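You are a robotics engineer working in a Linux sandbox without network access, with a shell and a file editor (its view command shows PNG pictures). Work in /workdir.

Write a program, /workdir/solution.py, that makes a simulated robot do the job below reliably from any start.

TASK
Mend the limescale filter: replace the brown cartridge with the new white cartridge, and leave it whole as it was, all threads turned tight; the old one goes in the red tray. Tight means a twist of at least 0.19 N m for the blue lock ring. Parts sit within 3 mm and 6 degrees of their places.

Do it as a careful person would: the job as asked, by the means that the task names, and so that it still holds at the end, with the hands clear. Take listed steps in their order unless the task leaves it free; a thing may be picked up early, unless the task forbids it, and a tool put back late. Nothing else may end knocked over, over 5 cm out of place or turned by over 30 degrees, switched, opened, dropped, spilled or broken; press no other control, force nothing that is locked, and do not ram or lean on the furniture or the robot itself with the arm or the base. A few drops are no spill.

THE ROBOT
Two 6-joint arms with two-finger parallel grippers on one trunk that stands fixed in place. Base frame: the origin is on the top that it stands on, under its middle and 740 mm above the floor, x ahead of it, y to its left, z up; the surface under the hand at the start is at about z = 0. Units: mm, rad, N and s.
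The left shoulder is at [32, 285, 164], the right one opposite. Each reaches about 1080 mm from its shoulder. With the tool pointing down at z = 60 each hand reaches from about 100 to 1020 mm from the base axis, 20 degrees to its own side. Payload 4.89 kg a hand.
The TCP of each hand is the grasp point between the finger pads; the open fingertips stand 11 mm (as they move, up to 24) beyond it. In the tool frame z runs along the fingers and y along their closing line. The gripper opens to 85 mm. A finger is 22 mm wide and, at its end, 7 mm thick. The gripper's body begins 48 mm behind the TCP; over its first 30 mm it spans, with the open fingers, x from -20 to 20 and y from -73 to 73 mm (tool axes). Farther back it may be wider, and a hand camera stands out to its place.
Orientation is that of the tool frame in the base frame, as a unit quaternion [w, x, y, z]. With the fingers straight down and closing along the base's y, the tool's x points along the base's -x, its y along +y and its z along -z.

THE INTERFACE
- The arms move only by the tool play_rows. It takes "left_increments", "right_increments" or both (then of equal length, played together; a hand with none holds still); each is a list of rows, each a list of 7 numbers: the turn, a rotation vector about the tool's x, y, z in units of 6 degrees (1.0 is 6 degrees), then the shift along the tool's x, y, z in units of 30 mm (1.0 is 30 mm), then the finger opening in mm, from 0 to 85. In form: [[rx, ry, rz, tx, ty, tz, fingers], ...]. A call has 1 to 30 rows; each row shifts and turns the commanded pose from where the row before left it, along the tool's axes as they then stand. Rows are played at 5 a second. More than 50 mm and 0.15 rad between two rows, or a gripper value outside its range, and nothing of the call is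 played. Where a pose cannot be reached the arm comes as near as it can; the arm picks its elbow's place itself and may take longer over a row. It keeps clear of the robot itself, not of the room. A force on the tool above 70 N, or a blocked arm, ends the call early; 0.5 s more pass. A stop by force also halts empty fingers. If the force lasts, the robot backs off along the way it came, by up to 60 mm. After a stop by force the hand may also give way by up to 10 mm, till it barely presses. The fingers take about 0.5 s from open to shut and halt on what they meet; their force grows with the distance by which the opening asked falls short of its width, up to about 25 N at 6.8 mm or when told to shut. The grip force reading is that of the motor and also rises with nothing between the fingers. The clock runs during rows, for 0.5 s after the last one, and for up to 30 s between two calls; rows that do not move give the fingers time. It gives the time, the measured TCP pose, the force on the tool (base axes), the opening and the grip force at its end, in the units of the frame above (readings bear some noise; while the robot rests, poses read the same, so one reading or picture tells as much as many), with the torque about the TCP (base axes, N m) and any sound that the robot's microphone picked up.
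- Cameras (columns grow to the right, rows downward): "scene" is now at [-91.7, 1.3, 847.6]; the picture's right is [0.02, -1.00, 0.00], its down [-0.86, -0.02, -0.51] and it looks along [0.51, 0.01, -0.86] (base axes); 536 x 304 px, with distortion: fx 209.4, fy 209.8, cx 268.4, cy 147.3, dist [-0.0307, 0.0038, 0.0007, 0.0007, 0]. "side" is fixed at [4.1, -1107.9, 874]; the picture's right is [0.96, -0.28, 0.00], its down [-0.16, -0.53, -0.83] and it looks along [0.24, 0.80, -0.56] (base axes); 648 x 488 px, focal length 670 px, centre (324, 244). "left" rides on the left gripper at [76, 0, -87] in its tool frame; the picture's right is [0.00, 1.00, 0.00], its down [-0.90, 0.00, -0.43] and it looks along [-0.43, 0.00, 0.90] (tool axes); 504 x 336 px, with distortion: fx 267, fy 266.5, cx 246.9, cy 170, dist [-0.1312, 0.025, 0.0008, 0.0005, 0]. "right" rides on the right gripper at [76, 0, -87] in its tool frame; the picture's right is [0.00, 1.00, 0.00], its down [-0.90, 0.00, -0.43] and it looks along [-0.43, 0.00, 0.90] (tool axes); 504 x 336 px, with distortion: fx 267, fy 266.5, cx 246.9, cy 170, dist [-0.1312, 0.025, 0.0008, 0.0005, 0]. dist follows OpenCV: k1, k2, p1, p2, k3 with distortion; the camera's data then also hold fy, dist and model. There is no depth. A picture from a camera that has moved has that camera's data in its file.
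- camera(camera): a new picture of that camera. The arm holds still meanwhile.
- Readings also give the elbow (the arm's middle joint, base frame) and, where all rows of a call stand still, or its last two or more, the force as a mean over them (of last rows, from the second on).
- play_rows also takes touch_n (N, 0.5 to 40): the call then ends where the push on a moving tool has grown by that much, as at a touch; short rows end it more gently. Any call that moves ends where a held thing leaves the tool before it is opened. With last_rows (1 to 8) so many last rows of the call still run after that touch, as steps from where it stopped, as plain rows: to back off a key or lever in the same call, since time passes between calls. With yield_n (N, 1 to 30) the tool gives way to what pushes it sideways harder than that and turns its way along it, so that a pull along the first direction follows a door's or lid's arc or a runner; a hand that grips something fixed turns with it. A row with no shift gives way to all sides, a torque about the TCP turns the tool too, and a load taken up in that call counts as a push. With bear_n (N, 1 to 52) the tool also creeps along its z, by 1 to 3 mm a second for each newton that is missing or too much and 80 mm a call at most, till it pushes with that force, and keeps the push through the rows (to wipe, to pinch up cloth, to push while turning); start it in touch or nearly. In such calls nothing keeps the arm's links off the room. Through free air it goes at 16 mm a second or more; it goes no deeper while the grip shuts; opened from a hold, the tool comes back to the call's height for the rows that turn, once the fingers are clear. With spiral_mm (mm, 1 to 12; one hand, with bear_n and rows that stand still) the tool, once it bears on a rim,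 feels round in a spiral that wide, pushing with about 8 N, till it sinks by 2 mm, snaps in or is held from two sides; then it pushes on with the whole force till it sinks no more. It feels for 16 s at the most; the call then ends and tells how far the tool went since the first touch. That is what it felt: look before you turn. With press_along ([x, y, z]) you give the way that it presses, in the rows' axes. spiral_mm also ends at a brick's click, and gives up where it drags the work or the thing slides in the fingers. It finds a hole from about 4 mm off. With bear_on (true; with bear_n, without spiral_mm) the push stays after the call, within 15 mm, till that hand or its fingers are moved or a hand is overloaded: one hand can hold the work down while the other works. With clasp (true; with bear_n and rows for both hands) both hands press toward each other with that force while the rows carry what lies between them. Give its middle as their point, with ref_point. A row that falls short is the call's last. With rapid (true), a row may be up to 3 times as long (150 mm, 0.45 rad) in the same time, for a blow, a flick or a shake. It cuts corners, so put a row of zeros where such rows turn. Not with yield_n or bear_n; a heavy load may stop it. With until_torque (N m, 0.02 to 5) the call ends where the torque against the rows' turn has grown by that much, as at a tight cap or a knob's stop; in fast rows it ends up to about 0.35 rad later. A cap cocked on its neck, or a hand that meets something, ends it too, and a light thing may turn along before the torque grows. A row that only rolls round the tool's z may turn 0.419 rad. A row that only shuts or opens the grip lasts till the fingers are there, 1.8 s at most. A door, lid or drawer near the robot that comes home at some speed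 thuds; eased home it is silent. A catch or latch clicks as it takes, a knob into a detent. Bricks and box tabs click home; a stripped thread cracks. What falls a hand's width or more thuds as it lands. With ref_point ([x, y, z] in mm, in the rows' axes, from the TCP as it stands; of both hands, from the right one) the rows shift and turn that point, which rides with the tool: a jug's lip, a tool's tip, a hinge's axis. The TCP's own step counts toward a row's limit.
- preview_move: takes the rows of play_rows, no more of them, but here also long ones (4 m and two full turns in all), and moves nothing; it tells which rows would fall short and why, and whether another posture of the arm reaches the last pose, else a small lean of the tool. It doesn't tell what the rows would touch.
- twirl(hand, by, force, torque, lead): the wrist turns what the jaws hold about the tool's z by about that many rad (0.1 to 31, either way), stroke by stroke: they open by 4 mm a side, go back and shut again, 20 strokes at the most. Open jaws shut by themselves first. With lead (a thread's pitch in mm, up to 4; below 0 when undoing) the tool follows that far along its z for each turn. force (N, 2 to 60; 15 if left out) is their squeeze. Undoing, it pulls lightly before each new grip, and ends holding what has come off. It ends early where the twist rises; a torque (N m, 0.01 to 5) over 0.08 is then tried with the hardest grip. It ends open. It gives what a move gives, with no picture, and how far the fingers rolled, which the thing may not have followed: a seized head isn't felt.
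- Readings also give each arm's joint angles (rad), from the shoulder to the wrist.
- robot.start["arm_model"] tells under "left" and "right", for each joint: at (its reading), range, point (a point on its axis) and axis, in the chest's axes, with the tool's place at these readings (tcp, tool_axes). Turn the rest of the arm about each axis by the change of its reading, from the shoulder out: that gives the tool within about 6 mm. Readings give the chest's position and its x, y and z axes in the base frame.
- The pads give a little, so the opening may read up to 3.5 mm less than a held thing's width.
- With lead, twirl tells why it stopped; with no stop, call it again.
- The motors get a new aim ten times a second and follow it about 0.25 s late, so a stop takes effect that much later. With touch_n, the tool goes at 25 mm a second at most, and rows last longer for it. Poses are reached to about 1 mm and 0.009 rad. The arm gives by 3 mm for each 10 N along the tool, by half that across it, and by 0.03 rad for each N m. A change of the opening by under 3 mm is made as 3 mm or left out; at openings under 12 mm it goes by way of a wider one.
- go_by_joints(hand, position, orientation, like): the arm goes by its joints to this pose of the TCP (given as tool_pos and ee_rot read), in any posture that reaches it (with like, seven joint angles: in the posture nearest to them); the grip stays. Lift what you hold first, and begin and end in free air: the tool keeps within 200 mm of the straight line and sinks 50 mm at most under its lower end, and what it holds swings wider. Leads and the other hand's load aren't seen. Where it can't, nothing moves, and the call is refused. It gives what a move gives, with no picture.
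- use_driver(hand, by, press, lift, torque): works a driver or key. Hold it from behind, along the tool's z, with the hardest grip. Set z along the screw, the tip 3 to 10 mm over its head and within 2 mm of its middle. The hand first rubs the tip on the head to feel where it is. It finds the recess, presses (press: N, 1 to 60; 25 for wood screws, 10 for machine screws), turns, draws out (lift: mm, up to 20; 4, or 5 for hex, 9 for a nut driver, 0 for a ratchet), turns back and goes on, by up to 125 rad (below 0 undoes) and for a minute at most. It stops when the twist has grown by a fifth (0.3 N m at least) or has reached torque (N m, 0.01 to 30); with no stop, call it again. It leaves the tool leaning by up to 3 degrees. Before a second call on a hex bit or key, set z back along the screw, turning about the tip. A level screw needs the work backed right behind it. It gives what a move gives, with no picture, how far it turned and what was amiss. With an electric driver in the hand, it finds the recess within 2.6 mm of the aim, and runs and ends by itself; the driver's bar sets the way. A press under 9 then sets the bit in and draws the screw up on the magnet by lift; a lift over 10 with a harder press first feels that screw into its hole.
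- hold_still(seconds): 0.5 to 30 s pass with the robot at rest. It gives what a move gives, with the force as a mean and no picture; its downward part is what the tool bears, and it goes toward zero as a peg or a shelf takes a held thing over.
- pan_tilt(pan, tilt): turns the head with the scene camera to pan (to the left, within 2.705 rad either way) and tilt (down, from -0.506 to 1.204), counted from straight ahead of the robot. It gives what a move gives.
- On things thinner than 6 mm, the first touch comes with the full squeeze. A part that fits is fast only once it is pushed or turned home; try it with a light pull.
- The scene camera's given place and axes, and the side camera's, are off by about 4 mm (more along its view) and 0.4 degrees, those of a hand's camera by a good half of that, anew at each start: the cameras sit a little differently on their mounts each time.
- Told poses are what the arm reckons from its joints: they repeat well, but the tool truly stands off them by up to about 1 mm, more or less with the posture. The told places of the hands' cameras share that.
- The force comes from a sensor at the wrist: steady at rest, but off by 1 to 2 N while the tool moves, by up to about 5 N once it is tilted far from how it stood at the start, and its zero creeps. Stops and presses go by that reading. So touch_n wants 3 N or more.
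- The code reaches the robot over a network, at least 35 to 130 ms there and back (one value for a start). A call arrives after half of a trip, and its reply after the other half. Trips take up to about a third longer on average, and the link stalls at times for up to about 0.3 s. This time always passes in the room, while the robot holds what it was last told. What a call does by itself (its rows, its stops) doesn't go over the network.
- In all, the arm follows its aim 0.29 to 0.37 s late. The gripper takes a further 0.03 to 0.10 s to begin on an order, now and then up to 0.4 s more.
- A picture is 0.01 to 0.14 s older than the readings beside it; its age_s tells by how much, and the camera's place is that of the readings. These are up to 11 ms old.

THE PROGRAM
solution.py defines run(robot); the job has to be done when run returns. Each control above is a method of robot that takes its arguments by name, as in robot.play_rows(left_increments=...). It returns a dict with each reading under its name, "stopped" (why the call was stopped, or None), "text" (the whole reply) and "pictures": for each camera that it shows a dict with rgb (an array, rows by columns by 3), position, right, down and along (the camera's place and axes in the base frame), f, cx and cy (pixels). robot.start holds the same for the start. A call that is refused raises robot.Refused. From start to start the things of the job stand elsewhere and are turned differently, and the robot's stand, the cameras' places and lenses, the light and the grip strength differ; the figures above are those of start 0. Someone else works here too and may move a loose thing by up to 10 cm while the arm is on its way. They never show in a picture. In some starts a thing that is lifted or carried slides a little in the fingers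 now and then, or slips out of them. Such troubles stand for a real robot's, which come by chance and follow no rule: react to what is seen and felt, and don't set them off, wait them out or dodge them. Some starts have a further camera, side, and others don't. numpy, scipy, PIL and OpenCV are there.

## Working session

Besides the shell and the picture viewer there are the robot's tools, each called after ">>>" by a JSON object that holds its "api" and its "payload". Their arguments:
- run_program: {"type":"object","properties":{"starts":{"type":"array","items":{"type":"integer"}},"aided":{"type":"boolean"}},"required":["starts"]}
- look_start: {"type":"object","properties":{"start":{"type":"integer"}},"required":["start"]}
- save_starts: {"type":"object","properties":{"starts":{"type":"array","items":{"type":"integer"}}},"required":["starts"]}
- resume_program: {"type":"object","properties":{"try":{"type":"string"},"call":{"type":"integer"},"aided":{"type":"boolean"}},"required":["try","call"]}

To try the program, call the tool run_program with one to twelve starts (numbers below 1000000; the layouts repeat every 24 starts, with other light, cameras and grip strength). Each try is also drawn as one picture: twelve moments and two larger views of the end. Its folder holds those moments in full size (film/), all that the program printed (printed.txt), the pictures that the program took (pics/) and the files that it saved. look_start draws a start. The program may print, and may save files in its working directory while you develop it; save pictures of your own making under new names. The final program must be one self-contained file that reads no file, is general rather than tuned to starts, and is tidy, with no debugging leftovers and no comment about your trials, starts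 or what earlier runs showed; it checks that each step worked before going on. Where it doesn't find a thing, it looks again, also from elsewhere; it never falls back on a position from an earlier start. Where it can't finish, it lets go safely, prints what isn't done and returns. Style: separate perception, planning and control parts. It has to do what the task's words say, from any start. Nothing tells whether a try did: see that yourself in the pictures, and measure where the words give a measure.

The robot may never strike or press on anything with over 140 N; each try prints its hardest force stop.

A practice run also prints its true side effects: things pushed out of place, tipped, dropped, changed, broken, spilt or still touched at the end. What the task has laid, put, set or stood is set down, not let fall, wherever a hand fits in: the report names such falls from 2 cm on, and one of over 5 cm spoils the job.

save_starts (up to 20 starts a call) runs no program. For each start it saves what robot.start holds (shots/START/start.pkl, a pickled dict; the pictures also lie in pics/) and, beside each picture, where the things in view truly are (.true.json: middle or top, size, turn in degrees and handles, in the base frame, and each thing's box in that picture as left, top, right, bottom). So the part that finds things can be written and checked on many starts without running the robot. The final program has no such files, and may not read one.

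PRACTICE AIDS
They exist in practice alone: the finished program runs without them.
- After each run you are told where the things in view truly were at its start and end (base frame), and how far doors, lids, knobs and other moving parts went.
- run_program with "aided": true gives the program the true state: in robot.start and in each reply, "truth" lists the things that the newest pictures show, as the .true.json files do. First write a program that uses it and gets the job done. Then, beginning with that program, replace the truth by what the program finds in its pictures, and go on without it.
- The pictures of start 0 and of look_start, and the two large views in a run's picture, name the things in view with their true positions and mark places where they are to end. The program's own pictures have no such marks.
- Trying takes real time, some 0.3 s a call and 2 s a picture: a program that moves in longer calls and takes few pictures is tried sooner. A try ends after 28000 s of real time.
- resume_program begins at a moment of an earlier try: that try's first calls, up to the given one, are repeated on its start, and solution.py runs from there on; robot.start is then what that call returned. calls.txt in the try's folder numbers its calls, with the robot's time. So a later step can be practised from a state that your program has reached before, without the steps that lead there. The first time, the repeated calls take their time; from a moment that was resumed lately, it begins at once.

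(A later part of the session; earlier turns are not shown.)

```bash
cd /workdir/dev && cat p1c_plate.py p1d_find.py p3_ctrl.py
```

```text
# The head is known by the four holes in its steel plate and by the brass unions between them.
PLATE_HOLES = np.array([(50.0, 30.0), (-50.0, 30.0), (-50.0, -30.0), (50.0, -30.0)])
PLATE_TOP = 5.2
MOUNT_SPREAD = np.array([1.4, 1.4, 2.6, 0.15, 0.15, 0.15])
Plate = namedtuple("Plate", "xy yaw holes pixels")


def on_plate(xy, yaw, offsets, z):
    offsets = np.asarray(offsets, float)
    return at(xy, z) + offsets[:, :1] * toward(yaw) + offsets[:, 1:] * toward(yaw + 90.0)


def dark_spots(view, near, half, cell=0.75):
    """Places of round dark spots of a plate hole's size."""
    steps = np.arange(-half, half, cell)
    grid = np.stack([*np.meshgrid(near[0] + steps, near[1] + steps), np.full((len(steps),) * 2, PLATE_TOP)], -1)
    pixels = view.project(grid)
    grey = cv2.GaussianBlur(np.log(view.sample(view.rgb.mean(2), pixels) + 20), (0, 0), 0.9 / cell)
    turns = np.linspace(0, 2 * np.pi, 12, endpoint=False)
    around = np.sort([np.roll(grey, np.round(6.5 / cell * np.array([math.cos(a), math.sin(a)])).astype(int), (0, 1))
                      for a in turns], 0)[1]
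    depth = cv2.GaussianBlur(around - cv2.dilate(grey, np.ones((5, 5))), (0, 0), 1.0)
    peaks = (depth == cv2.dilate(depth, np.ones((11, 11)))) & (depth > 0.06)
    peaks &= ndimage.binary_erosion(view.sample(view.clear, pixels) > 0.99, iterations=12)
    spots = []
    for row, column in sorted(np.argwhere(peaks), key=lambda peak: -depth[tuple(peak)])[:24]:
        spot = grid[row, column]
        for _ in range(2):
            radial = np.column_stack([np.cos(turns), np.sin(turns), 0 * turns])
            lines = spot + radial[:, None] * np.linspace(1.5, 6.5, 21)[:, None]
            profile = view.sample(view.rgb.mean(2), view.project(lines))
            low, high = np.median(profile[:, :3]), profile[:, -3:].mean(1, keepdims=True)
            rims = np.clip((high - profile) / np.maximum(high - low, 1.0), 0, 1).sum(1) * 0.25
            spot = spot + np.clip(rims - np.median(rims), -1.5, 1.5) @ radial / 6
        if abs(np.median(rims) + 1.4 - 4.0) < 1.0 and np.std(rims) < 0.7:
            spots.append(spot)
    return np.reshape(spots, (-1, 3))


def find_plate(view, near, half=190.0):
    """The head's plate within reach of a place, or None."""
    spots, brass = dark_spots(view, near, half), view.tint("brass")
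    unions = [(sense * x, y) for sense in (-1, 1) for x in (38, 44, 50, 56) for y in (-6, 0, 6)]
    best, best_score = None, 2.3
    for (i, j), (a, b) in itertools.product(itertools.permutations(range(len(spots)), 2), ((0, 1), (1, 2), (0, 2), (1, 3))):
        model = PLATE_HOLES[b] - PLATE_HOLES[a]
        if abs(apart(spots[i], spots[j]) / np.linalg.norm(model) - 1) > 0.035:
            continue
        yaw = bearing(spots[j] - spots[i]) - bearing(model)
        xy = ((spots[i] + spots[j]) / 2 - on_plate((0, 0), yaw, PLATE_HOLES[[a, b]], 0).mean(0))[:2]
        gaps = np.linalg.norm(on_plate(xy, yaw, PLATE_HOLES, PLATE_TOP)[:, None] - spots, axis=2)
        holes = np.nonzero(gaps.min(1) < 3.5)[0]
        golden = view.sample(brass, view.project(on_plate(xy, yaw, unions, 28.0))[None]).mean()
        score = len(holes) + golden - 0.02 * gaps.min(1)[holes].sum()
        if golden > 0.15 and score > best_score:
            best, best_score = Plate(xy, yaw, holes, view.project(spots[gaps.argmin(1)[holes]])), score
    return best and fit_plate([view], [best])[0]


def fit_plate(views, plates, with_mount=False):
    """One plate pose for all these sightings, the camera's mount if asked for, and the worst miss in pixels."""
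    first = plates[0]
    flips = [2 * (abs(wrap(plate.yaw - first.yaw)) > 90) for plate in plates]

    def residuals(unknowns):
        corners = on_plate(unknowns[:2], unknowns[2], PLATE_HOLES, PLATE_TOP)
        misses = []
        for view, plate, flip in zip(views, plates, flips):
            if with_mount:
                view.set_mount(unknowns[3:])
            misses.append((view.project(corners[(plate.holes + flip) % 4]) - plate.pixels).ravel())
        return np.concatenate(misses + [0.25 * unknowns[3:] / MOUNT_SPREAD[:len(unknowns) - 3]])

    fit = least_squares(residuals, np.r_[first.xy, first.yaw, np.zeros(6 * with_mount)], loss="soft_l1", f_scale=0.4)
    worst = np.abs(residuals(fit.x)).max()
    return first._replace(xy=fit.x[:2], yaw=fit.x[2]), fit.x[3:], worst


def blobs(view, colour, z, smallest, largest):
    """The patches of a colour within these widths (mm), taken as lying at this height."""
    found = []
    for margin in (0.0, 0.1):
        mask = cv2.morphologyEx((view.tint(colour, margin) > 0.5).astype(np.uint8), cv2.MORPH_CLOSE, np.ones((3, 3)))
        for contour in cv2.findContours(mask, cv2.RETR_EXTERNAL, cv2.CHAIN_APPROX_NONE)[0]:
            if cv2.contourArea(contour) >= 5:
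                middle, sides, _ = cv2.minAreaRect(view.on_level(contour[:, 0], z)[:, :2].astype(np.float32))
                if smallest <= max(sides) <= largest and all(apart(middle, blob.place) > 4 for blob in found):
                    found.append(Blob(at(middle, z), min(sides), max(sides)))
    return found


def likely_places(views, tops, colour, z, smallest, largest):
    """Places of such patches, those seen in most views first; pictures printed on tall things are left out."""
    tall = cKDTree(np.vstack([tops[tops[:, 2] > 160, :2], [(1e4, 1e4)]]))
    seen = np.reshape([(*blob.place, i) for i, view in enumerate(views) for blob in blobs(view, colour, z, smallest, largest)
                       if np.linalg.norm(blob.place[:2]) < 750 and tall.query(blob.place[:2])[0] > 35], (-1, 4))
    places = []
    while len(seen):
        close = np.linalg.norm(seen[:, None, :2] - seen[:, :2], axis=2) < 55
        best = max(close, key=lambda group: len(set(seen[group, 3])))
        places.append(np.median(seen[best, :3], 0))
        seen = seen[np.linalg.norm(seen[:, :3] - places[-1], axis=1) > 90]
    return places


def bare_share(view, xy, radius):
    """The share of a disc on the table that shows the table's grey, or None if it is out of view."""
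    disc = np.array([at(xy, 0) + r * toward(a) for r in np.linspace(0.2, 1, 5) * radius for a in range(0, 360, 15)])
    if view.shows(disc).all():
        return float(view.sample(view.tint("grey"), view.project(disc)[None]).mean())
    return None


def fit_part(views, part, foot, axis, spread):
    """Refines a part's pose; `spread` is the doubt about its height (mm) and about its lean (rad)."""
    u = unit(np.cross(axis, UP)) if abs(axis[2]) < 0.9 else across(axis)[0]
    v = np.cross(u, axis)
    pivot = part.bands[-1].end * (1.0 if abs(axis[2]) > 0.9 else 0.5)

    def layout(unknowns):
        turned = unit(axis + unknowns[3] * u + unknowns[4] * v)
        return unknowns[:3] - pivot * turned, turned

    swing = spread[1] if abs(axis[2]) > 0.9 else 0.3
    unknowns, support = fit_bands(views, part.bands, layout, np.r_[foot + pivot * axis, 0, 0],
                                  np.array([30.0, 30.0, spread[0], swing, spread[1]]))
    return Sighting(*layout(unknowns), support)


def best_of(sightings):
    return max((s for s in sightings if s.support > 0.4), key=lambda s: s.support, default=None)


def find_cartridge(view, part, near, reach=170.0):
    """The best match for a standing or lying cartridge around a place, or None."""
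    colour, guesses = part.bands[0].colour, []
    for top in blobs(view, colour, part.length + 4, 20, 45):
        guesses.append((top.place - part.length * UP, UP, (4.0, 0.005)))
    caps = blobs(view, colour, part.width * 0.6, 14, 45)
    for a, b in itertools.permutations(caps, 2):
        if 54 < apart(a.place, b.place) < 80:
            axis = unit(b.place - a.place)
            middle = at((a.place + b.place) / 2 - 2.2 * axis, part.width / 2)
            guesses.append((middle - axis * part.length / 2, axis, (2.0, 0.04)))
    return best_of(fit_part([view], part, *guess) for guess in guesses if apart(guess[0], near) < reach)


def find_standing_dome(view, near, reach=170.0, z=0.0):
    """The dome as it stands upright in its ring at this height, or None."""
    return best_of(fit_part([view], DOME, at(blob.place, z), UP, (0.5, 0.005))
                   for blob in blobs(view, "blue", z + 12, 50, 80) if apart(blob.place, near) < reach)


def wall_contrast(view, sighting):
    """How plainly the two long edges of the clear dome show where this sighting puts them."""
    sideways = unit(np.cross(sighting.axis, view.place - sighting.foot))
    points = (sighting.foot + np.arange(34.0, 72.0, 2.0)[:, None, None] * sighting.axis
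              + np.arange(-25.0, 25.1)[:, None] * sideways)
    grey = np.log(view.sample(view.rgb.mean(2), view.project(points)) + 20)
    ridges = np.abs(np.median(grey[:, :-4] + grey[:, 4:] - 2 * grey[:, 2:-2], 0))
    return min(ridges[:11].max(), ridges[-11:].max())


def find_lying_dome(view, near, reach=170.0):
    """The dome on its side, borne by the rim of its ring and by its closed end, or None."""
    band = DOME.bands[0]
    level = (band.start + band.end) / 2
    ring = best_of(fit_part([view], DOME, at(blob.place, band.radius) - level * toward(yaw), toward(yaw), (1.0, 0.04))
                   for blob in blobs(view, "blue", band.radius + 6, 48, 80) if apart(blob.place, near) < reach
                   for yaw in range(0, 180, 20))
    if ring is None:
        return None
    middle = ring.foot + level * ring.axis
    axes = [unit(toward(bearing(sense * ring.axis)) - DOME_DROOP * UP) for sense in (1, -1)]
    ways = [Sighting(middle - level * axis, axis, ring.support) for axis in axes]
    (faint, _), (plain, index) = sorted((wall_contrast(view, way), i) for i, way in enumerate(ways))
    return ways[index] if plain > max(2.0 * faint, 0.035) else None


def find_dome(view, near):
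    standing = find_standing_dome(view, near)
    if standing is not None and standing.support > 0.6:
        return standing
    return best_of(found for found in (standing, find_lying_dome(view, near)) if found is not None)


def find_tray(view, near, reach=220.0):
    trays = [blob for blob in blobs(view, "red", TRAY_RIM, 115, 155) if blob.narrow > 115 and apart(blob.place, near) < reach]
    return min(trays, key=lambda blob: apart(blob.place, near), default=None)


def foot_height(view, part, xy, guess):
    """The height of the foot of a part that stands on this axis, and the share of its outline found."""
    unknowns, support = fit_bands([view], part.bands[-1:], lambda x: (at(xy, 0) + x, UP), [0, 0, guess],
                                  np.array([0.12, 0.12, 10.0]))
    return unknowns[2], support


def find_in_hand(view, part, place, axes, hold):
    """Measures anew how a part sits between the fingers of the tool at this pose, or gives None."""
    def layout(unknowns):
        foot, axis = held_at(Hold(*unknowns[:3]))
        return place + axes @ (foot + (0, unknowns[3], 0)), axes @ axis

    def best_fit(slides, leans, doubt):
        guesses = [swung(hold._replace(grip=hold.grip + slide), lean) for slide in slides for lean in leans]
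        return max((fit_bands([view], part.bands, layout, [*guess[:3], 0.0], np.array([doubt, 6.0, 5.0, 0.5]), (12, 7, 4, 2, 2))
                    for guess in guesses), key=lambda fit: fit[1])

    unknowns, support = best_fit((0, 8), (0, -8, 8), 1.0)
    if support < 0.5:
        far, far_support = best_fit((0, 12, 24, 36), (0, -14, 14, -30, 30, -46, 46), 4.0)
        if far_support > support + 0.15:
            unknowns, support = far, far_support
    return Hold(*unknowns[:3]) if support > 0.35 else None


# ======================================================================================
# Control
# ======================================================================================

class Arm:
    """One arm and its gripper. Rows are relative, so the commanded pose is tracked here."""

    def __init__(self, robot, side):
        self.robot, self.side = robot, side
        self.pose = Pose(np.zeros(3), 0.0, 0.0)
        self.opening = OPEN
        self.part = self.hold = None
        self.span = 0.0                 # the width of what the fingers were last shut on
        self._read(robot.start)
        self.adopt_reading()

    def _read(self, reply):
        prefix = self.side + "_"
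        w, x, y, z = reply[prefix + "ee_rot"]
        self.reply = reply
        self.place = np.array(reply[prefix + "tool_pos"], float)
        self.axes = Rotation.from_quat([x, y, z, w]).as_matrix()
        self.force = np.array(reply.get(prefix + "mean force", reply[prefix + "force"]), float)
        self.torque = np.array(reply[prefix + "wrist_torque"], float)
        self.width = reply[prefix + "opening"]

    def measured(self):
        yaw = self.pose.yaw + wrap(bearing(self.axes[:, 1]) - 90.0 - self.pose.yaw)
        return Pose(self.place, yaw, math.degrees(math.atan2(self.axes[2, 0], -self.axes[2, 2])))

    def adopt_reading(self):
        """Takes the measured pose as the commanded one."""
        self.pose = self.measured()
        self._aim = (self.place, self.axes)

    def _rows(self, poses):
        """Rows for these poses, rounded as the robot rounds them, and the aim after each."""
        (place, axes), rows, aims = self._aim, [], []
        for pose in poses:
            turn = Rotation.from_matrix(axes.T @ tool_axes(pose.yaw, pose.tilt)).as_rotvec().round(4)
            shift = (axes.T @ (pose.p - place)).round(1)
            rows.append([float(v) for v in (*np.degrees(turn) / 6.0, *shift / 30.0, self.opening)])
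            place, axes = place + axes @ shift, axes @ Rotation.from_rotvec(turn).as_matrix()
            aims.append((place, axes))
        return rows, aims

    def _stop_on(self, path):
        """After an early end, the command lies on the path where the tool got to."""
        here = self.measured()
        fine = [q for a, b in zip(path, path[1:]) for q in [a] + between(a, b, 0.2, 0.2)]
        misses = [pose_span(q, here) for q in fine]
        if min(misses) > 8.0:
            self.adopt_reading()
        else:
            self.pose = fine[int(np.argmin(misses))]
            self._aim = (self.pose.p, tool_axes(self.pose.yaw, self.pose.tilt))

    def follow(self, poses, **options):
        """Plays the poses, one row each. False if a call ended early."""
        for first in range(0, len(poses), 30):
            stretch = poses[first:first + 30]
            rows, aims = self._rows(stretch)
            self._read(self.robot.play_rows(**{self.side + "_increments": rows}, **options))
            ended_early = self.reply["stopped"] or "out of reach" in self.reply["text"]
            if ended_early:
                self._stop_on([self.pose] + stretch)
                log('   stop', self.side, self.reply["stopped"] or [l for l in self.reply["text"].split('\n') if 'reach' in l], self.place, self.force) if not options or 'left the' in str(self.reply["stopped"]) else None  #D
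            else:
                self.pose, self._aim = stretch[-1], aims[-1]
            self._check_hold()
            if ended_early:
                return False
        return True

    def settle(self):
        """In free air, makes up for what the tool stands off its commanded place. False if that is stopped."""
        if np.linalg.norm(self.place - self.pose.p) < 0.6:
            return True
        self.wait()
        log('      settle', self.place - self.pose.p) if np.linalg.norm(self.place - self.pose.p) > 1.5 else None  #D
        self._aim = (self.place, self._aim[1])
        return self.follow([self.pose])

    def _check_hold(self):
        if self.part is not None and self.width < self.span - 5.0:
            part, self.part = self.part, None
            raise Slipped(part)

    def can_follow(self, poses):
        """Asks the robot, without moving, whether the arm gets through these poses."""
        keep = np.unique(np.linspace(0, len(poses) - 1, min(30, len(poses))).round().astype(int))
        rows, _ = self._rows([poses[i] for i in keep])
        try:
            return "fall short" not in self.robot.preview_move(**{self.side + "_increments": rows})["text"]
        except self.robot.Refused:
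            return True

    def move(self, pose, shift=ROW_SHIFT, turn=ROW_TURN, **options):
        return self.follow(between(self.pose, pose, shift, turn), **options)

    def set_fingers(self, opening):
        self.opening = float(opening)
        self.follow([self.pose])

    def grip(self, width):
        """Shuts the fingers; True if they meet something of this width."""
        self.span = width
        self.set_fingers(width - 9.0)
        return abs(self.width - width + 1.0) < 3.5

    def release(self):
        self.part = None
        self.set_fingers(min(OPEN, self.span + 22.0))

    def load(self):
        return load_spheres(self.opening, self.part, self.hold)

    def feel(self, pose, step, force=4.0):
        """Goes to the pose in short rows; False if a touch stopped it on the way."""
        return self.move(pose, shift=step, turn=2.0, touch_n=force)

    def work_down(self):
        """Bears down lightly, and feels round in a small spiral till the held part sinks."""
        self._read(self.robot.play_rows(**{self.side + "_increments": [[0.0] * 6 + [self.opening]]}, bear_n=8.0,
                                        spiral_mm=4.0, press_along=[float(v) for v in -self.axes[2]]))
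        self.adopt_reading()
        self._check_hold()

    def twist(self, xy, readings=0):
        """The torque on the tool about the upright axis through this place, averaged with further readings."""
        twists = []
        for count in range(readings + 1):
            if count:
                self.wait()
            twists.append(self.torque[2] + np.cross(self.place - at(xy, 0), self.force)[2] / 1000.0)
        return float(np.mean(twists))

    def wait(self, seconds=0.5):
        self._read(self.robot.hold_still(seconds=seconds))

    def picture(self):
        return self.robot.camera(camera=self.side)["pictures"][self.side]
```

```bash
cd /workdir/dev && cat p2_plan.py
```

```text
# ======================================================================================
# Planning
# ======================================================================================

SAFE_Z = 390.0          # a tool at this height passes over everything on the table
GOOD_ROOM = 14.0        # clearance that a path should keep
ROW_SHIFT, ROW_TURN = 30.0, 8.0
OPEN = 85.0
RING_TILT = 55.0
UNSEEN_X = -135.0       # behind this line the cameras see little, so the low hand stays out
MIDDLE = (330.0, 0.0)   # both hands reach well round this place
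YAWS = np.arange(-180.0, 180.0, 15.0)

# Something for a hand to do: pose lists to choose from, the spheres that cover fingers and load,
# and the names of the things that it may come close to.
Errand = namedtuple("Errand", "options load skip")

# Styles of grip on a lying part, as the tool's turn from the part's axis and its tilt. A slanted grip
# can stand the part on its foot; the others need less room, and serve to move it into the open.
SLANTED = ((180, -30), (180, -21), (180, -12), (0, 42), (0, 50))
PLUMB = ((0, 0), (180, 0))
ENDWISE = ((90, 0), (270, 0))

# Spheres (x, y, z, radius) that cover the hand, in the tool frame.
HAND_SPHERES = np.array([
    (0, -48, -38, 23), (0, 48, -38, 23), (0, -48, -68, 24), (0, 48, -68, 24), (0, 0, -72, 24),
    (80, 0, -97, 24), (55, 0, -113, 13), (-42, 0, -100, 24),
    (0, 0, -122, 42), (0, 0, -160, 42), (0, 0, -200, 42), (0, 0, -242, 44), (0, 0, -268, 42)], float)

# Spheres that cover the trunk: its foot, the bracket on it and the camera's mast.
TRUNK_SPHERES = np.array(
    [(0, 0, 25, 54), (0, 0, 70, 42)] + [(x, 0, 120, 36) for x in (-75, -45, -15, 15, 50)]
    + [(-0.19 * rise, 0, 120 + rise, 28) for rise in range(30, 720, 35)], float)


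def between(a, b, shift=ROW_SHIFT, turn=ROW_TURN):
    """Poses along the straight way from a (left out) to b."""
    count = max(1, math.ceil(np.linalg.norm(b.p - a.p) / shift - 1e-6),
                math.ceil(math.hypot(b.yaw - a.yaw, b.tilt - a.tilt) / turn - 1e-6))
    return [Pose(a.p + (b.p - a.p) * k, a.yaw + (b.yaw - a.yaw) * k, a.tilt + (b.tilt - a.tilt) * k)
            for k in np.arange(1, count + 1) / count]


def pose_span(a, b):
    """About how far the hand travels between two poses."""
    return np.linalg.norm(a.p - b.p) + 2.0 * math.hypot(a.yaw - b.yaw, a.tilt - b.tilt)


class Linkage:
    """Closed-form postures of one arm (elbow up), as spheres for clearance checks."""

    def __init__(self, start, side):
        model = start["arm_model"][side]
        points = np.array(model["point"]) + start["chest position"]
        normal, tool_z = np.array(model["axis"][1]), np.array(model["tool_axes"])[:, 2]
        offsets = (points - points[0]) @ normal
        flat = points - np.outer(offsets, normal)
        wrist_to_tcp = np.array(model["tcp"]) + start["chest position"] - points[5]
        self.base = points[0]
        self.sign = float(np.sign(offsets[5]))
        self.upper_offset, self.fore_offset, self.wrist_offset = np.abs(offsets[[1, 3, 5]])
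        self.upper, self.fore = np.linalg.norm(flat[3] - flat[1]), np.linalg.norm(flat[4] - flat[3])
        self.hand = abs(wrist_to_tcp @ tool_z)
        self.wrist = math.sqrt(wrist_to_tcp @ wrist_to_tcp - self.hand ** 2)
        self.bend_range = model["range"][3]
        self.roll_limit = math.degrees(model["range"][6][1]) - 5.0

    def posture(self, poses):
        """Tool axes, joint places, wrist roll and whether each pose can be reached."""
        tcp = np.array([pose.p for pose in poses])
        axes = np.array([tool_axes(pose.yaw, pose.tilt) for pose in poses])
        wrist2 = tcp - self.hand * axes[:, :, 2]
        offset = wrist2 - self.base
        radius = np.hypot(offset[:, 0], offset[:, 1])
        heading = np.arctan2(offset[:, 1], offset[:, 0]) - self.sign * np.arcsin(
            np.minimum(self.wrist_offset / radius, 1.0))
        ahead = np.column_stack([np.cos(heading), np.sin(heading), 0 * heading])
        inward = self.sign * np.cross(UP, ahead)
        link = unit(self.sign * np.cross(axes[:, :, 2], inward))
        wrist1 = wrist2 - self.wrist * link
        reach, rise = np.sum((wrist1 - self.base) * ahead, 1), wrist1[:, 2] - self.base[2]
        bend = np.arccos(np.clip((reach ** 2 + rise ** 2 - self.upper ** 2 - self.fore ** 2)
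                                 / (2 * self.upper * self.fore), -1, 1))
        lean = np.arctan2(reach, rise) - np.arctan2(self.fore * np.sin(bend), self.upper + self.fore * np.cos(bend))
        elbow = self.base + self.upper * (np.sin(lean)[:, None] * ahead + np.cos(lean)[:, None] * UP)
        roll = np.degrees(np.arctan2(np.sum(link * axes[:, :, 1], 1), -np.sum(link * axes[:, :, 0], 1)))
        plain = np.degrees(heading) - np.array([pose.yaw for pose in poses])
        roll = plain + wrap(roll - plain)
        ok = ((radius > self.wrist_offset + 45) & (np.abs(roll) < self.roll_limit)
              & (bend > self.bend_range[0] + 0.3) & (bend < self.bend_range[1] - 0.08))
        joints = dict(shoulder=self.base + self.upper_offset * inward, elbow=elbow + self.upper_offset * inward,
                      knee=elbow + self.fore_offset * inward, wrist1=wrist1, wrist2=wrist2, link=link,
                      fore=wrist1 - (self.wrist_offset - self.fore_offset) * inward, inward=inward)
        return tcp, axes, joints, roll, ok

    def spheres(self, poses, extra):
        """Spheres of the outer arm with `extra` (tool frame), of the inner arm, and the reachability."""
        tcp, axes, j, _, ok = self.posture(poses)

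        def chain(a, b, radii):
            k = np.linspace(0, 1, len(radii))[None, :, None]
            centres = a[:, None] * (1 - k) + b[:, None] * k
            return np.concatenate([centres, np.broadcast_to(np.array(radii, float)[None, :, None],
                                                            (len(tcp), len(radii), 1))], 2)

        local = np.vstack([HAND_SPHERES, extra])
        hand = np.concatenate([tcp[:, None] + np.einsum("nij,kj->nki", axes, local[:, :3]),
                               np.broadcast_to(local[None, :, 3:], (len(tcp), len(local), 1))], 2)
        outer = np.concatenate([hand, chain(j["wrist2"], j["wrist1"] - 20 * j["link"], [44] * 4),
                                chain(j["wrist1"], j["fore"] - 20 * j["inward"], [44] * 5)], 1)
        fore = chain(j["fore"], j["knee"], [46] * 8 + [62] * 3)
        foot = np.broadcast_to(self.base, tcp.shape)
        inner = np.concatenate([chain(foot * (1, 1, 0.2), foot, [76, 66, 66]),
                                chain(foot, j["shoulder"] + 15 * j["inward"], [62] * 4),
                                chain(j["shoulder"], j["elbow"], [62] + [56] * 8 + [64])], 1)
        return outer, fore, inner, ok

    def unwound(self, pose):
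        """The same pose with its yaw counted so that the wrist's roll is smallest."""
        roll = self.posture([pose])[3][0]
        return pose._replace(yaw=pose.yaw + 360.0 * round(roll / 360.0))

    def rest_pose(self):
        """High up and swung back, which turns the shoulder away from the table's middle."""
        outward = -self.sign * 135.0
        return Pose(at(self.base + 480.0 * toward(outward), SAFE_Z + 10), outward, 0.0)

    def swing(self, a, b):
        """Poses from a to b on an arc round the front of the arm's base, which keeps the hand away from it."""
        (r0, h0), (r1, h1) = [(apart(q.p, self.base), bearing(q.p - self.base)) for q in (a, b)]
        sweep = h1 - h0
        length = math.hypot(r1 - r0, b.p[2] - a.p[2], math.radians(sweep) * max(r0, r1))
        count = max(1, math.ceil(length / ROW_SHIFT), math.ceil(math.hypot(b.yaw - a.yaw, b.tilt - a.tilt) / ROW_TURN))
        return [Pose(at(self.base + (r0 + (r1 - r0) * k) * toward(h0 + sweep * k), a.p[2] + (b.p[2] - a.p[2]) * k),
                     a.yaw + (b.yaw - a.yaw) * k, a.tilt + (b.tilt - a.tilt) * k)
                for k in np.arange(1, count + 1) / count]


def sphere_gaps(moving, fixed):
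    """Smallest gap, for each pose, between its spheres and the fixed ones (shared or per pose)."""
    fixed = fixed if fixed.ndim == 3 else fixed[None]
    span = np.linalg.norm(moving[:, :, None, :3] - fixed[:, None, :, :3], axis=3)
    return (span - moving[:, :, None, 3] - fixed[:, None, :, 3]).min((1, 2))


def load_spheres(opening, part=None, hold=None):
    """Spheres, in the tool frame, that cover the fingers and a part between them."""
    spheres = [(0, side * (opening / 2 + 5), z, 12) for side in (-1, 1) for z in (-12, 10)]
    if part is not None:
        foot, axis = held_at(hold)
        spheres += [(*(foot + level * axis), part.width / 2 + 2) for level in np.arange(12, part.length, 18)]
        spheres += [(*(foot + 16 * axis), part.bands[0].radius + 2)]
    return np.array(spheres, float)


def tube_points(foot, axis, length, radius):
    """Points over the surface of a cylinder."""
    u, v = across(axis)
    turn = np.linspace(0, 2 * np.pi, 14, endpoint=False)[:, None]
    rim = np.vstack([radius * (np.cos(turn) * u + np.sin(turn) * v), np.zeros(3)])
    return np.vstack([foot + axis * step + rim for step in np.linspace(0, length, int(length / 10) + 2)])


def head_points(plate, top):
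    """Points over the head with its unions, and over what stands on it up to this height."""
    along = toward(plate.yaw)
    corners = on_plate(plate.xy, plate.yaw, [(x, y) for x in range(-60, 61, 20) for y in (-40, 40)], PLATE_TOP)
    return np.vstack([corners, tube_points(at(plate.xy, 22) - 64 * along, along, 128, 14),
                      tube_points(at(plate.xy, 0), UP, 58, 29), tube_points(at(plate.xy, 0), UP, top, 19)])


def ring_pose(xy, z, yaw):
    """The slanted grip on the ring at this height."""
    return drawn_back(Pose(at(xy, z), yaw, RING_TILT), 8.0)


class Planner:
    """Knows what stands on the table and finds poses and paths that keep clear of it."""

    def __init__(self, start):
        self.links = {side: Linkage(start, side) for side in SIDES}
        self.obstacles = {}
        self.tops = np.zeros((0, 3))

    def own_body(self, points):
        """Which of these points lie on the trunk, on the arms' feet or in the sweep of their shoulders."""
        near = cKDTree(TRUNK_SPHERES[:, :3]).query(points)[0] < 75
        for link in self.links.values():
            near |= np.linalg.norm(points[:, :2] - link.base[:2], axis=1) < np.where(points[:, 2] > 70, 225.0, 100.0)
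        return near

    def set_tops(self, tops):
        """Takes everything under these tops as solid."""
        self.tops = tops
        for name, group in (("low clutter", tops[tops[:, 2] < 40]), ("tall clutter", tops[tops[:, 2] >= 40])):
            self.set_obstacle(name, [at(top, z) for top in group for z in np.arange(top[2], 0, -20.0)])

    def forget_clutter(self, place, radius, height):
        """Drops the tops that belong to a thing which is known by name from now on."""
        spans = np.linalg.norm(self.tops[:, :2] - place[:2], axis=1)
        self.set_tops(self.tops[(spans > radius) | (spans > 0.7 * radius) & (self.tops[:, 2] > height)])

    def set_obstacle(self, name, points):
        if points is None or len(points) == 0:
            self.obstacles.pop(name, None)
        else:
            self.obstacles[name] = cKDTree(points)

    def floor_gaps(self, spots):
        """Level distance from each spot to the nearest known thing or foot of the robot."""
        solid = [tree.data[:, :2] for tree in self.obstacles.values()]
        solid += [tube_points(at(xy, 0), UP, 0, 100)[:, :2] for xy in [(0, 0)] + [link.base for link in self.links.values()]]
        return cKDTree(np.vstack(solid)).query(np.array(spots)[:, :2])[0]

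    def room(self, side, poses, extra, skip=()):
        """Clearance of the arm at each pose, the other arm at rest; very low where out of reach."""
        outer, fore, inner, ok = self.links[side].spheres(poses, extra)
        other = self.links[SIDES[side == "right"]]
        resting = np.concatenate(other.spheres([other.rest_pose()], load_spheres(OPEN))[:3], 1)[0]
        whole = np.concatenate([outer, fore, inner[:, 7:]], 1)
        body = np.delete(outer, np.s_[len(HAND_SPHERES):len(HAND_SPHERES) + len(extra)], 1)
        gaps = [sphere_gaps(whole, TRUNK_SPHERES), sphere_gaps(whole, resting) - 20.0, sphere_gaps(outer, inner) - 15.0,
                sphere_gaps(outer[:, :8], fore), (body[..., 2] - body[..., 3]).min(1) + 8.0,
                (np.maximum(outer[..., 0] - UNSEEN_X, outer[..., 2] - SAFE_Z + 60) - outer[..., 3]).min(1)]
        for name, tree in self.obstacles.items():
            if name not in skip:
                span = tree.query(whole[..., :3], distance_upper_bound=160.0)[0]
                gaps.append((span - whole[..., 3]).min(1))
        return np.where(ok, np.min(gaps, 0), -999.0)

    def rank(self, side, options, extra, skip=(), yaw=None):
        """Sorts equally long pose lists by clearance and by a small turn from this yaw: (merit, poses)."""
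        if not options:
            return []
        link = self.links[side]
        turns = 360.0 * np.round(link.posture([poses[0] for poses in options])[3] / 360.0)
        options = [[pose._replace(yaw=pose.yaw + turn) for pose in poses] for poses, turn in zip(options, turns)]
        rooms = self.room(side, [pose for poses in options for pose in poses], extra, skip).reshape(len(options), -1)
        yaw = bearing(options[0][0].p - link.base) if yaw is None else yaw
        ranked = [(min(room, GOOD_ROOM + 8) - 0.02 * abs(poses[0].yaw - yaw), poses)
                  for room, poses in zip(rooms.min(1), options) if room > 2]
        return sorted(ranked, key=lambda option: -option[0])

    def ring_window(self, side, xy, z):
        """The widest span of yaws (low, high) over which the hand can circle the ring, or None."""
        yaws = self.links[side].unwound(ring_pose(xy, z, 0.0)).yaw + np.arange(-240.0, 241.0, 7.5)
        rooms = np.min([self.room(side, [drawn_back(ring_pose(xy, z, yaw), back) for yaw in yaws], load_spheres(72), ("head",))
                        for back in (0.0, 55.0)], 0)
        for least in (GOOD_ROOM + 4, GOOD_ROOM - 4, 4.0):
            labels, _ = ndimage.label(rooms > least)
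            span = yaws[labels == np.bincount(labels, labels > 0).argmax()] if labels.any() else []
            if len(span) > (6 if least > 5 else 4):
                spare = max(0.0, span[-1] - span[0] - 135.0) / 2
                return span[0] + spare, span[-1] - spare
        return None

    def routes(self, side, start, goal, extra):
        """Paths that keep clear, the roomier first. Near an end that is tight, a path may be as tight as it."""
        link = self.links[side]
        ends = self.room(side, [start, goal], extra)

        def clear(poses, wanted):
            spans = np.array([(pose_span(pose, start), pose_span(pose, goal)) for pose in poses])
            needed = (np.maximum(ends, -30.0) - 1.5 + 0.15 * np.maximum(spans - 40.0, 0.0)).min(1)
            return self.room(side, poses, extra) >= np.minimum(needed, wanted)

        for wanted, roundabout in ((GOOD_ROOM + 6, False), (10.0, False), (10.0, True), (2.0, False), (2.0, True)):
            if ends[1] <= 0:
                return
            if roundabout:
                path = wander(start, goal, lambda poses: clear(poses, wanted))
            else:
                path = next((path for path in hops(link, start, goal) if clear(path, wanted).all()), None)
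            if path:
                yield path


def hops(link, start, goal):
    """Paths that go up, across and down again, the lowest first."""
    floor = max(start.p[2], goal.p[2])
    for height in [floor] + [z for z in (130, 170, 220, 280, 340, SAFE_Z + 10) if z > floor + 15]:
        a, b = raised(start, height), raised(goal, height)
        upright = [a._replace(tilt=0.0), b._replace(tilt=0.0)]
        for stops in ([], upright, [upright[0], upright[1]._replace(yaw=a.yaw), upright[1]],
                      [upright[0], upright[0]._replace(yaw=b.yaw), upright[1]]):
            stops = [start, a, *stops, b, goal]
            yield [pose for here, there in zip(stops, stops[1:]) if pose_span(here, there) > 0.01
                   for pose in link.swing(here, there)] or [goal]


def wander(start, goal, clear):
    """A path through tight places, or None: trees of clear moves grow from both ends till they meet."""
    random = np.random.default_rng(0)
    heights = min(start.p[2], goal.p[2]), max(start.p[2], goal.p[2], SAFE_Z + 60)
    tilts = min(start.tilt, goal.tilt, 0.0), max(start.tilt, goal.tilt, 0.0)
    trees = [[start]], [[goal]]

    def grow(tree, target):
        branch = min(tree, key=lambda stops: pose_span(stops[-1], target))
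        way = between(branch[-1], target)
        count = int(np.cumprod(clear(way)).sum())
        if count:
            tree.append(branch + [way[count - 1]])
        return count > 0, count == len(way)

    for turn in range(500):
        tree, other = trees[turn % 2], trees[1 - turn % 2]
        seed = tree[random.integers(len(tree))][-1]
        place = seed.p + random.normal(0.0, 130.0, 3)
        target = Pose(at(place, np.clip(place[2], *heights)), seed.yaw + random.normal(0.0, 40.0),
                      float(np.clip(seed.tilt + random.normal(0.0, 25.0), *tilts)))
        if grow(tree, target)[0] and grow(other, tree[-1][-1])[1]:
            stops, path = trees[0][-1] + trees[1][-1][-2::-1], []
            while len(stops) > 1:
                last = next((i for i in range(len(stops) - 1, 1, -1) if clear(between(stops[0], stops[i])).all()), 1)
                path, stops = path + between(stops[0], stops[last]), stops[last:]
            return path
    return None


def lookouts(place, z, past=0.0, aside=0.0):
    """Poses at this height from which the hand camera sees the place; the TCP stands this far past and beside it."""
    return [[Pose(at(place, z) + past * toward(yaw) + across_by * toward(yaw + 90.0), yaw, 0.0)]
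            for yaw in YAWS for across_by in {aside, -aside}]


def upright_grips(part, foot, lift):
    """Ways to take a standing part from above: hover, grip, lifted."""
    heights = (part.length + 46.0, part.grip, part.grip + lift)
    return [[Pose(foot + z * UP, yaw, 0.0) for z in heights] for yaw in YAWS]


def lying_grips(part, foot, axis, style):
    """Ways to take a lying part in this style: approach, grip, lifted."""
    options = []
    for turn, tilt in style:
        lean = math.radians(abs(tilt))
        middle = foot + (part.grip - (4.0 if style is SLANTED else 20.0)) * axis
        fingertips = (14.0 if style is ENDWISE else 22.0) * math.cos(lean) + 11.0 * math.sin(lean)
        grip = drawn_back(Pose(middle, bearing(axis) + turn, tilt), (fingertips + 4.0 - part.width / 2) / math.cos(lean))
        options.append([drawn_back(grip, 75.0), grip, shifted(grip, 75.0 * UP)])
    return options


def set_downs(hold, foot, lift):
    """Ways to stand a held part on a place: above it, down, hand drawn back."""
    downs = [holding_pose(hold, foot, yaw) for yaw in YAWS]
    return [[shifted(down, lift * UP), down, drawn_back(down, 60.0)] for down in downs]


def seatings(hold, seat, entry):
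    """Ways to put a held part on the head, whose top is this far over the seat: lookout, above, down, hand drawn back."""
    return [[Pose(seat + (entry + hold.grip + 40.0) * UP + 45.0 * toward(way[0].yaw), way[0].yaw, hold.tilt), *way]
            for way in set_downs(hold, seat, entry + 12.0)]
```

```bash
cd /workdir/dev && cat p4_cell.py p5a_ring.py
```

```text
class Cell:
    """Both arms with what is known of the table: moves clear of things, and looks for them."""

    def __init__(self, robot):
        self.robot = robot
        self.arms = {side: Arm(robot, side) for side in SIDES}
        self.planner = Planner(robot.start)
        self.arm = None                 # the arm at work; the other one rests
        self.mounts = {}
        self.overview = []
        self.view = None                # the latest picture of a hand camera
        self.plate = None
        self.head_top = SEAT_Z + DOME.length

    # ---- moving ----

    def go(self, pose, then=()):
        """Takes the working arm to the pose if it can also go on through the further ones."""
        arm = self.arm
        for path in itertools.islice(self.planner.routes(arm.side, arm.pose, pose, arm.load()), 3):
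            if arm.can_follow(path + list(then)):
                return arm.follow(path) and arm.settle()
            log('   preview refuses', arm.side, pose)  #D
        log('   no way', arm.side, pose)  #D
        return False

    def reach(self, options, skip=()):
        """Goes to the first pose of the best of these pose lists, and returns that list, or None."""
        arm = self.arm
        ranked = self.planner.rank(arm.side, options, arm.load(), skip, arm.pose.yaw)
        for _, poses in ranked[:3] + ranked[3::3]:
            if self.go(poses[0], poses[1:]):
                return poses
        return None

    def rest(self):
        """Sends the working arm up and out to its side."""
        arm = self.arm
        if arm is None:
            return
        if arm.part is None and arm.opening != OPEN:
            arm.set_fingers(OPEN)
        for _ in range(3):
            if self.go(self.planner.links[arm.side].rest_pose()):
                self.arm = None
                return
            arm.feel(shifted(arm.pose, 50.0 * UP), 4.0, 6.0)
        raise Trouble(f"the {arm.side} arm cannot get out of the way")

    def use(self, side):
        if self.arm is not self.arms[side]:
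            self.rest()
            self.arm = self.arms[side]

    def holding(self):
        return self.arm is not None and self.arm.part is not None

    def approach(self, task, *errands, least=-math.inf, precise=True):
        """Like `reach`, with the empty hand that best serves the task and the errands that are to follow it."""
        def merit(side):
            ranks = [self.planner.rank(side, *errand) for errand in (task, *errands)]
            return min(rank[0][0] if rank else -math.inf for rank in ranks)

        merits = {side: merit(side) for side in SIDES}
        for side in sorted(SIDES, key=lambda side: -merits[side] - 6.0 * (self.arm is self.arms[side])):
            if merits[side] > least:
                self.use(side)
                if self.arm.opening != OPEN:
                    self.arm.set_fingers(OPEN)
                if precise:
                    self.calibrate()
                poses = self.reach(task.options, task.skip)
                if poses:
                    return poses
        return None

    # ---- looking ----

    def look(self):
        arm = self.arm
        self.view = View(arm.picture(), self.mounts.get(arm.side), arm.part is None and arm.opening == OPEN)
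        return self.view

    def wake(self):
        """Lifts both hands above everything and parks them."""
        for arm in self.arms.values():
            arm.move(raised(arm.pose, max(arm.pose.p[2], SAFE_Z)))
        for side in sorted(SIDES, key=lambda side: -abs(self.arms[side].pose.p[1])):
            self.arm = self.arms[side]
            self.rest()

    def survey(self, shift=(0.0, 0.0, 0.0)):
        """Pictures the whole table from high up, and maps what stands on it."""
        self.rest()
        self.robot.pan_tilt(pan=0.0, tilt=1.15)
        self.overview = [View(self.robot.camera(camera="scene")["pictures"]["scene"], open_fingers=False)]
        points = [np.zeros((0, 3))]
        for side, sense in zip(SIDES, (-1, 1)):
            self.use(side)
            for x, y, yaw, tilt in ((600, 220, -150.0 * sense, 25.0), (400, 170, 0.0, 12.0), (300, 170, 0.0, 38.0)):
                views = []
                for step in ((0, 0, 0), (0, 70 * sense, 0), (-70, 0, 0)):
                    if self.go(self.planner.links[side].unwound(Pose(np.add((x, y * sense, 500), step) + shift, yaw, tilt))):
                        views.append(self.look())
                if len(views) == 3:
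                    points.append(stereo_points(views[0], views[1:]))
                self.overview += views[:2]
        points = np.vstack(points)
        self.planner.set_tops(height_map(points[~self.planner.own_body(points)]))
        save('survey', (self.overview, points, self.planner.tops))  #D

    def watch(self, finder, near, z, other_side=False):
        """Looks for a thing around a place, from this height and then from higher up and other sides.

        `finder(view, near)` gives None or the thing, as a tuple that begins with its place.
        """
        looks = 0
        for rise, aside in ((0, 0), (110, 0), (0, 110), (110, 130), (200, 0), (200, 160)):
            options = lookouts(near, z + rise, 45.0 * self.holding(), aside)
            if other_side or looks > 1:
                options = [poses for poses in options if abs(wrap(poses[0].yaw - bearing(self.view.axes[2]))) > 60]
            if self.reach(options) if self.holding() else self.approach(Errand(options, load_spheres(OPEN), ()), precise=False):
                found, looks = finder(self.look(), near), looks + 1
                if found is not None or looks == 3:
                    return found
        return None

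    def search(self, name, finder, hint, z, *patch, other_side=False):
        """Finds a thing: at the hint, else wherever the overview, old or new, shows such a patch of colour.

        Anywhere but at the hint, it must show at the same place from a second side: a printed picture does not.
        """
        def places():
            if hint is not None:
                yield hint
            for shift in (None, (0, 0, 0), (40, 40, -40)):
                if shift is not None:
                    if self.holding():
                        return
                    self.survey(shift)
                yield from likely_places(self.overview, self.planner.tops, *patch)[:4]

        for place in places():
            log('   candidate', name, place) if place is not hint else None  #D
            found = self.watch(finder, place, z, other_side)
            if found is None:
                continue
            if place is hint and apart(found[0], hint) < 8.0:
                return found
            again = self.watch(finder, found[0], z, other_side=True)
            log('   confirm', name, found[0], again and again[0])  #D
            if again is not None and apart(again[0], found[0]) < 16.0:
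                return again
        raise Trouble(f"the {name} was not found")

    def note_part(self, part, sighting):
        """Enters a part among the obstacles, or takes it out."""
        points = None
        if sighting is not None:
            foot, axis = sighting.foot, sighting.axis
            points = np.vstack([tube_points(foot, axis, part.length, part.width / 2),
                                tube_points(foot, axis, part.bands[0].end, part.bands[0].radius)])
            self.planner.forget_clutter(foot + axis * part.length / 2, 55.0, 130.0)
        self.planner.set_obstacle(part.name, points)

    def note_head(self, plate=None, top=None):
        if plate is not None:
            if self.plate is not None:
                plate = plate._replace(yaw=self.plate.yaw + wrap(2 * (plate.yaw - self.plate.yaw)) / 2)
            self.plate = plate
            self.planner.forget_clutter(plate.xy, 85.0, 160.0)
        self.head_top = top or self.head_top
        self.planner.set_obstacle("head", head_points(self.plate, self.head_top))

    def find_head(self, other_side=False):
        hint = None if self.plate is None else self.plate.xy
        self.note_head(self.search("filter head", find_plate, hint, 200.0, "brass", 25.0, 15.0, 140.0, other_side=other_side))

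    def calibrate(self):
        """Finds how the working hand's camera sits, from views of the plate from several sides."""
        arm = self.arm
        for _ in range(3):
            if arm.side in self.mounts:
                return
            options = self.planner.rank(arm.side, lookouts(self.plate.xy, 170.0), arm.load())
            poses = sorted((poses[0] for _, poses in options), key=lambda pose: pose.yaw)
            poses = [pose for pose in poses if abs(pose.yaw - poses[len(poses) // 2].yaw) <= 105]
            poses = [poses[i] for i in np.linspace(0, len(poses) - 1, 4).round().astype(int)] if poses else []
            poses += [Pose(at(self.plate.xy, 290.0) + 45 * toward(pose.yaw), pose.yaw, 0.0) for pose in poses[-2:-1]]
            views = [self.look() for pose in poses if self.go(pose)]
            pairs = [(view, plate) for view in views for plate in [find_plate(view, self.plate.xy)] if plate]
            if len(pairs) >= 3:
                plate, mount, worst = fit_plate(*zip(*pairs), with_mount=True)
                log('calibrated', arm.side, len(pairs), mount.round(2).tolist(), 'worst %.2f' % worst, 'err', plate.xy - tr('head')[:2])  #D
                if worst < 1.5:
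                    self.mounts[arm.side] = mount
                    return self.note_head(plate)
            self.find_head()
            self.use(arm.side)
        raise Trouble(f"the {arm.side} camera could not be checked against the head's plate")

    def free_spot(self, near, errand):
        """A bare place on the table, as close to this one as gives the working hand room."""
        sights = []
        spots = [at(middle, 0) + r * toward(a) for middle in (near, self.plate.xy)
                 for r in (0, 50, 100, 130, 160, 200, 250) for a in range(0, 360, 15 if r else 360)]
        for spot, gap in zip(spots, self.planner.floor_gaps(spots)):
            if gap > 45:
                shares = [share for view in self.overview[1:] for share in [bare_share(view, spot, 45)] if share is not None]
                if shares:
                    sights.append((min(gap, 85) - 0.1 * apart(spot, near) + 300 * min(np.median(shares), 0.97), spot))
        for _, spot in sorted(sights, key=lambda sight: -sight[0])[:40]:
            ranks = self.planner.rank(self.arm.side, *errand(spot))
            if len(ranks) >= 4 and ranks[3][0] > GOOD_ROOM:
                yield spot


class RingHand:
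    """A slanted hand at the lock ring. It turns the ring by circling the filter's axis."""

    WIDTH, OPENING = 58.0, 72.0

    def __init__(self, cell, ring_z, undoing):
        self.cell, self.z = cell, ring_z
        self.sense = 1.0 if undoing else -1.0
        self.turned = self.press = self.idle = 0.0
        self.come()

    def come(self):
        """Finds the head and brings the better placed hand to the ring."""
        cell = self.cell
        for _ in range(5):
            cell.find_head()
            windows = {side: cell.planner.ring_window(side, cell.plate.xy, self.z) for side in SIDES}
            spans = {side: w[1] - w[0] + 10 * (cell.arm is cell.arms[side]) for side, w in windows.items() if w}
            if not spans:
                break
            cell.use(max(spans, key=spans.get))
            cell.calibrate()
            self.arm, self.xy = cell.arm, cell.plate.xy
            if self._come_near(*windows[self.arm.side]):
                return
        raise Trouble("no hand gets at the lock ring")

    def _come_near(self, low, high):
        arm = self.arm
        arm.set_fingers(OPEN)
        while high - low >= 30.0:
            self.first, self.last = (low, high) if self.sense > 0 else (high, low)
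            if self.cell.go(self._pose(self.first, back=55.0), [self._pose(self.first)] + self._arc(self.first, self.last, 0.0)):
                log('ring window', arm.side, low, high)  #D
                seen = self._sight()
                if seen is None or apart(seen.foot, self.xy) > 3.0:
                    return False
                arm.set_fingers(self.OPENING)
                if arm.feel(self._pose(self.first), 4.0):
                    return True
                self.leave()
                return False
            low, high = low + 10.0, high - 10.0
        return False

    def _sight(self):
        view = self.cell.look()
        seen = find_standing_dome(view, self.xy, z=SEAT_Z + self.z - RING_Z)
        plate = find_plate(view, self.xy)  #D
        log('   ring seen', seen and (seen.foot[:2] - tr('ring')[:2], 'sup %.2f' % seen.support), 'axis err', self.xy - tr('head')[:2], 'plate', plate and (plate.xy - tr('head')[:2], len(plate.holes), '%.1f' % wrap(2 * (plate.yaw - self.cell.plate.yaw))))  #D
        return seen

    def _pose(self, yaw, rise=0.0, back=0.0):
        return drawn_back(ring_pose(self.xy, self.z + 3.0 + rise, yaw), back)

    def _arc(self, start, end, rise, lead=0.0, step=7.5):
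        yaws = np.linspace(start, end, max(1, math.ceil(abs(end - start) / step)) + 1)[1:]
        return [self._pose(yaw, rise + lead * (yaw - start) / 360.0) for yaw in yaws]

    def stroke_left(self):
        return abs(self.last - self.arm.pose.yaw)

    def take(self, press, stroke=360.0):
        """Grips the ring where a stroke this long, or the longest one, begins, and presses down by that many mm."""
        for _ in range(3):
            arm = self.arm
            self.let_go()
            went = self.stroke_left() >= min(stroke, abs(self.last - self.first) - 0.1) or arm.follow(self._arc(arm.pose.yaw, self.first, 0.0))
            self.idle = arm.twist(self.xy, 2)
            if went and arm.grip(self.WIDTH):
                self.press = press
                arm.move(self._pose(arm.pose.yaw, -press))
                return
            self.leave()
            self.come()
        raise Trouble("the fingers do not close on the lock ring")

    def turn(self, angle=360.0, step=7.5, **options):
        """Turns the held ring on by this angle, to the stroke's end at most. False if the turn was stopped."""
        start = self.arm.pose.yaw
        end = start + self.sense * min(angle, self.stroke_left())
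        went_on = self.arm.follow(self._arc(start, end, -self.press, PITCH, step), **options)
        angle = self.arm.pose.yaw - start
        self.turned += self.sense * angle
        self.z = float(np.clip(self.z + PITCH * angle / 360.0, RING_Z, RING_Z + PITCH * TURNS))
        return went_on

    def resistance(self):
        """A rough reading of the twist with which the ring resists."""
        return -self.sense * (self.arm.twist(self.xy) - self.idle)

    def release_twist(self):
        """Lets go, and gives the twist that this took off the tool: the sensor's own offset drops out of it."""
        held = self.arm.twist(self.xy, 3)
        self.let_go()
        return -self.sense * (held - self.arm.twist(self.xy, 3))

    def lifts_freely(self):
        arm = self.arm
        arm.move(self._pose(arm.pose.yaw, 2.5))
        arm.wait()
        pulling = arm.force[2]
        self.let_go()
        arm.wait()
        log('   pull %.1f' % (arm.force[2] - pulling))  #D
        return arm.force[2] - pulling < 3.5

    def let_go(self):
        if self.arm.opening < self.WIDTH:
            self.arm.move(self._pose(self.arm.pose.yaw))
            self.arm.set_fingers(self.OPENING)

    def leave(self):
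        self.let_go()
        self.arm.move(self._pose(self.arm.pose.yaw, back=55.0), shift=20.0)
```

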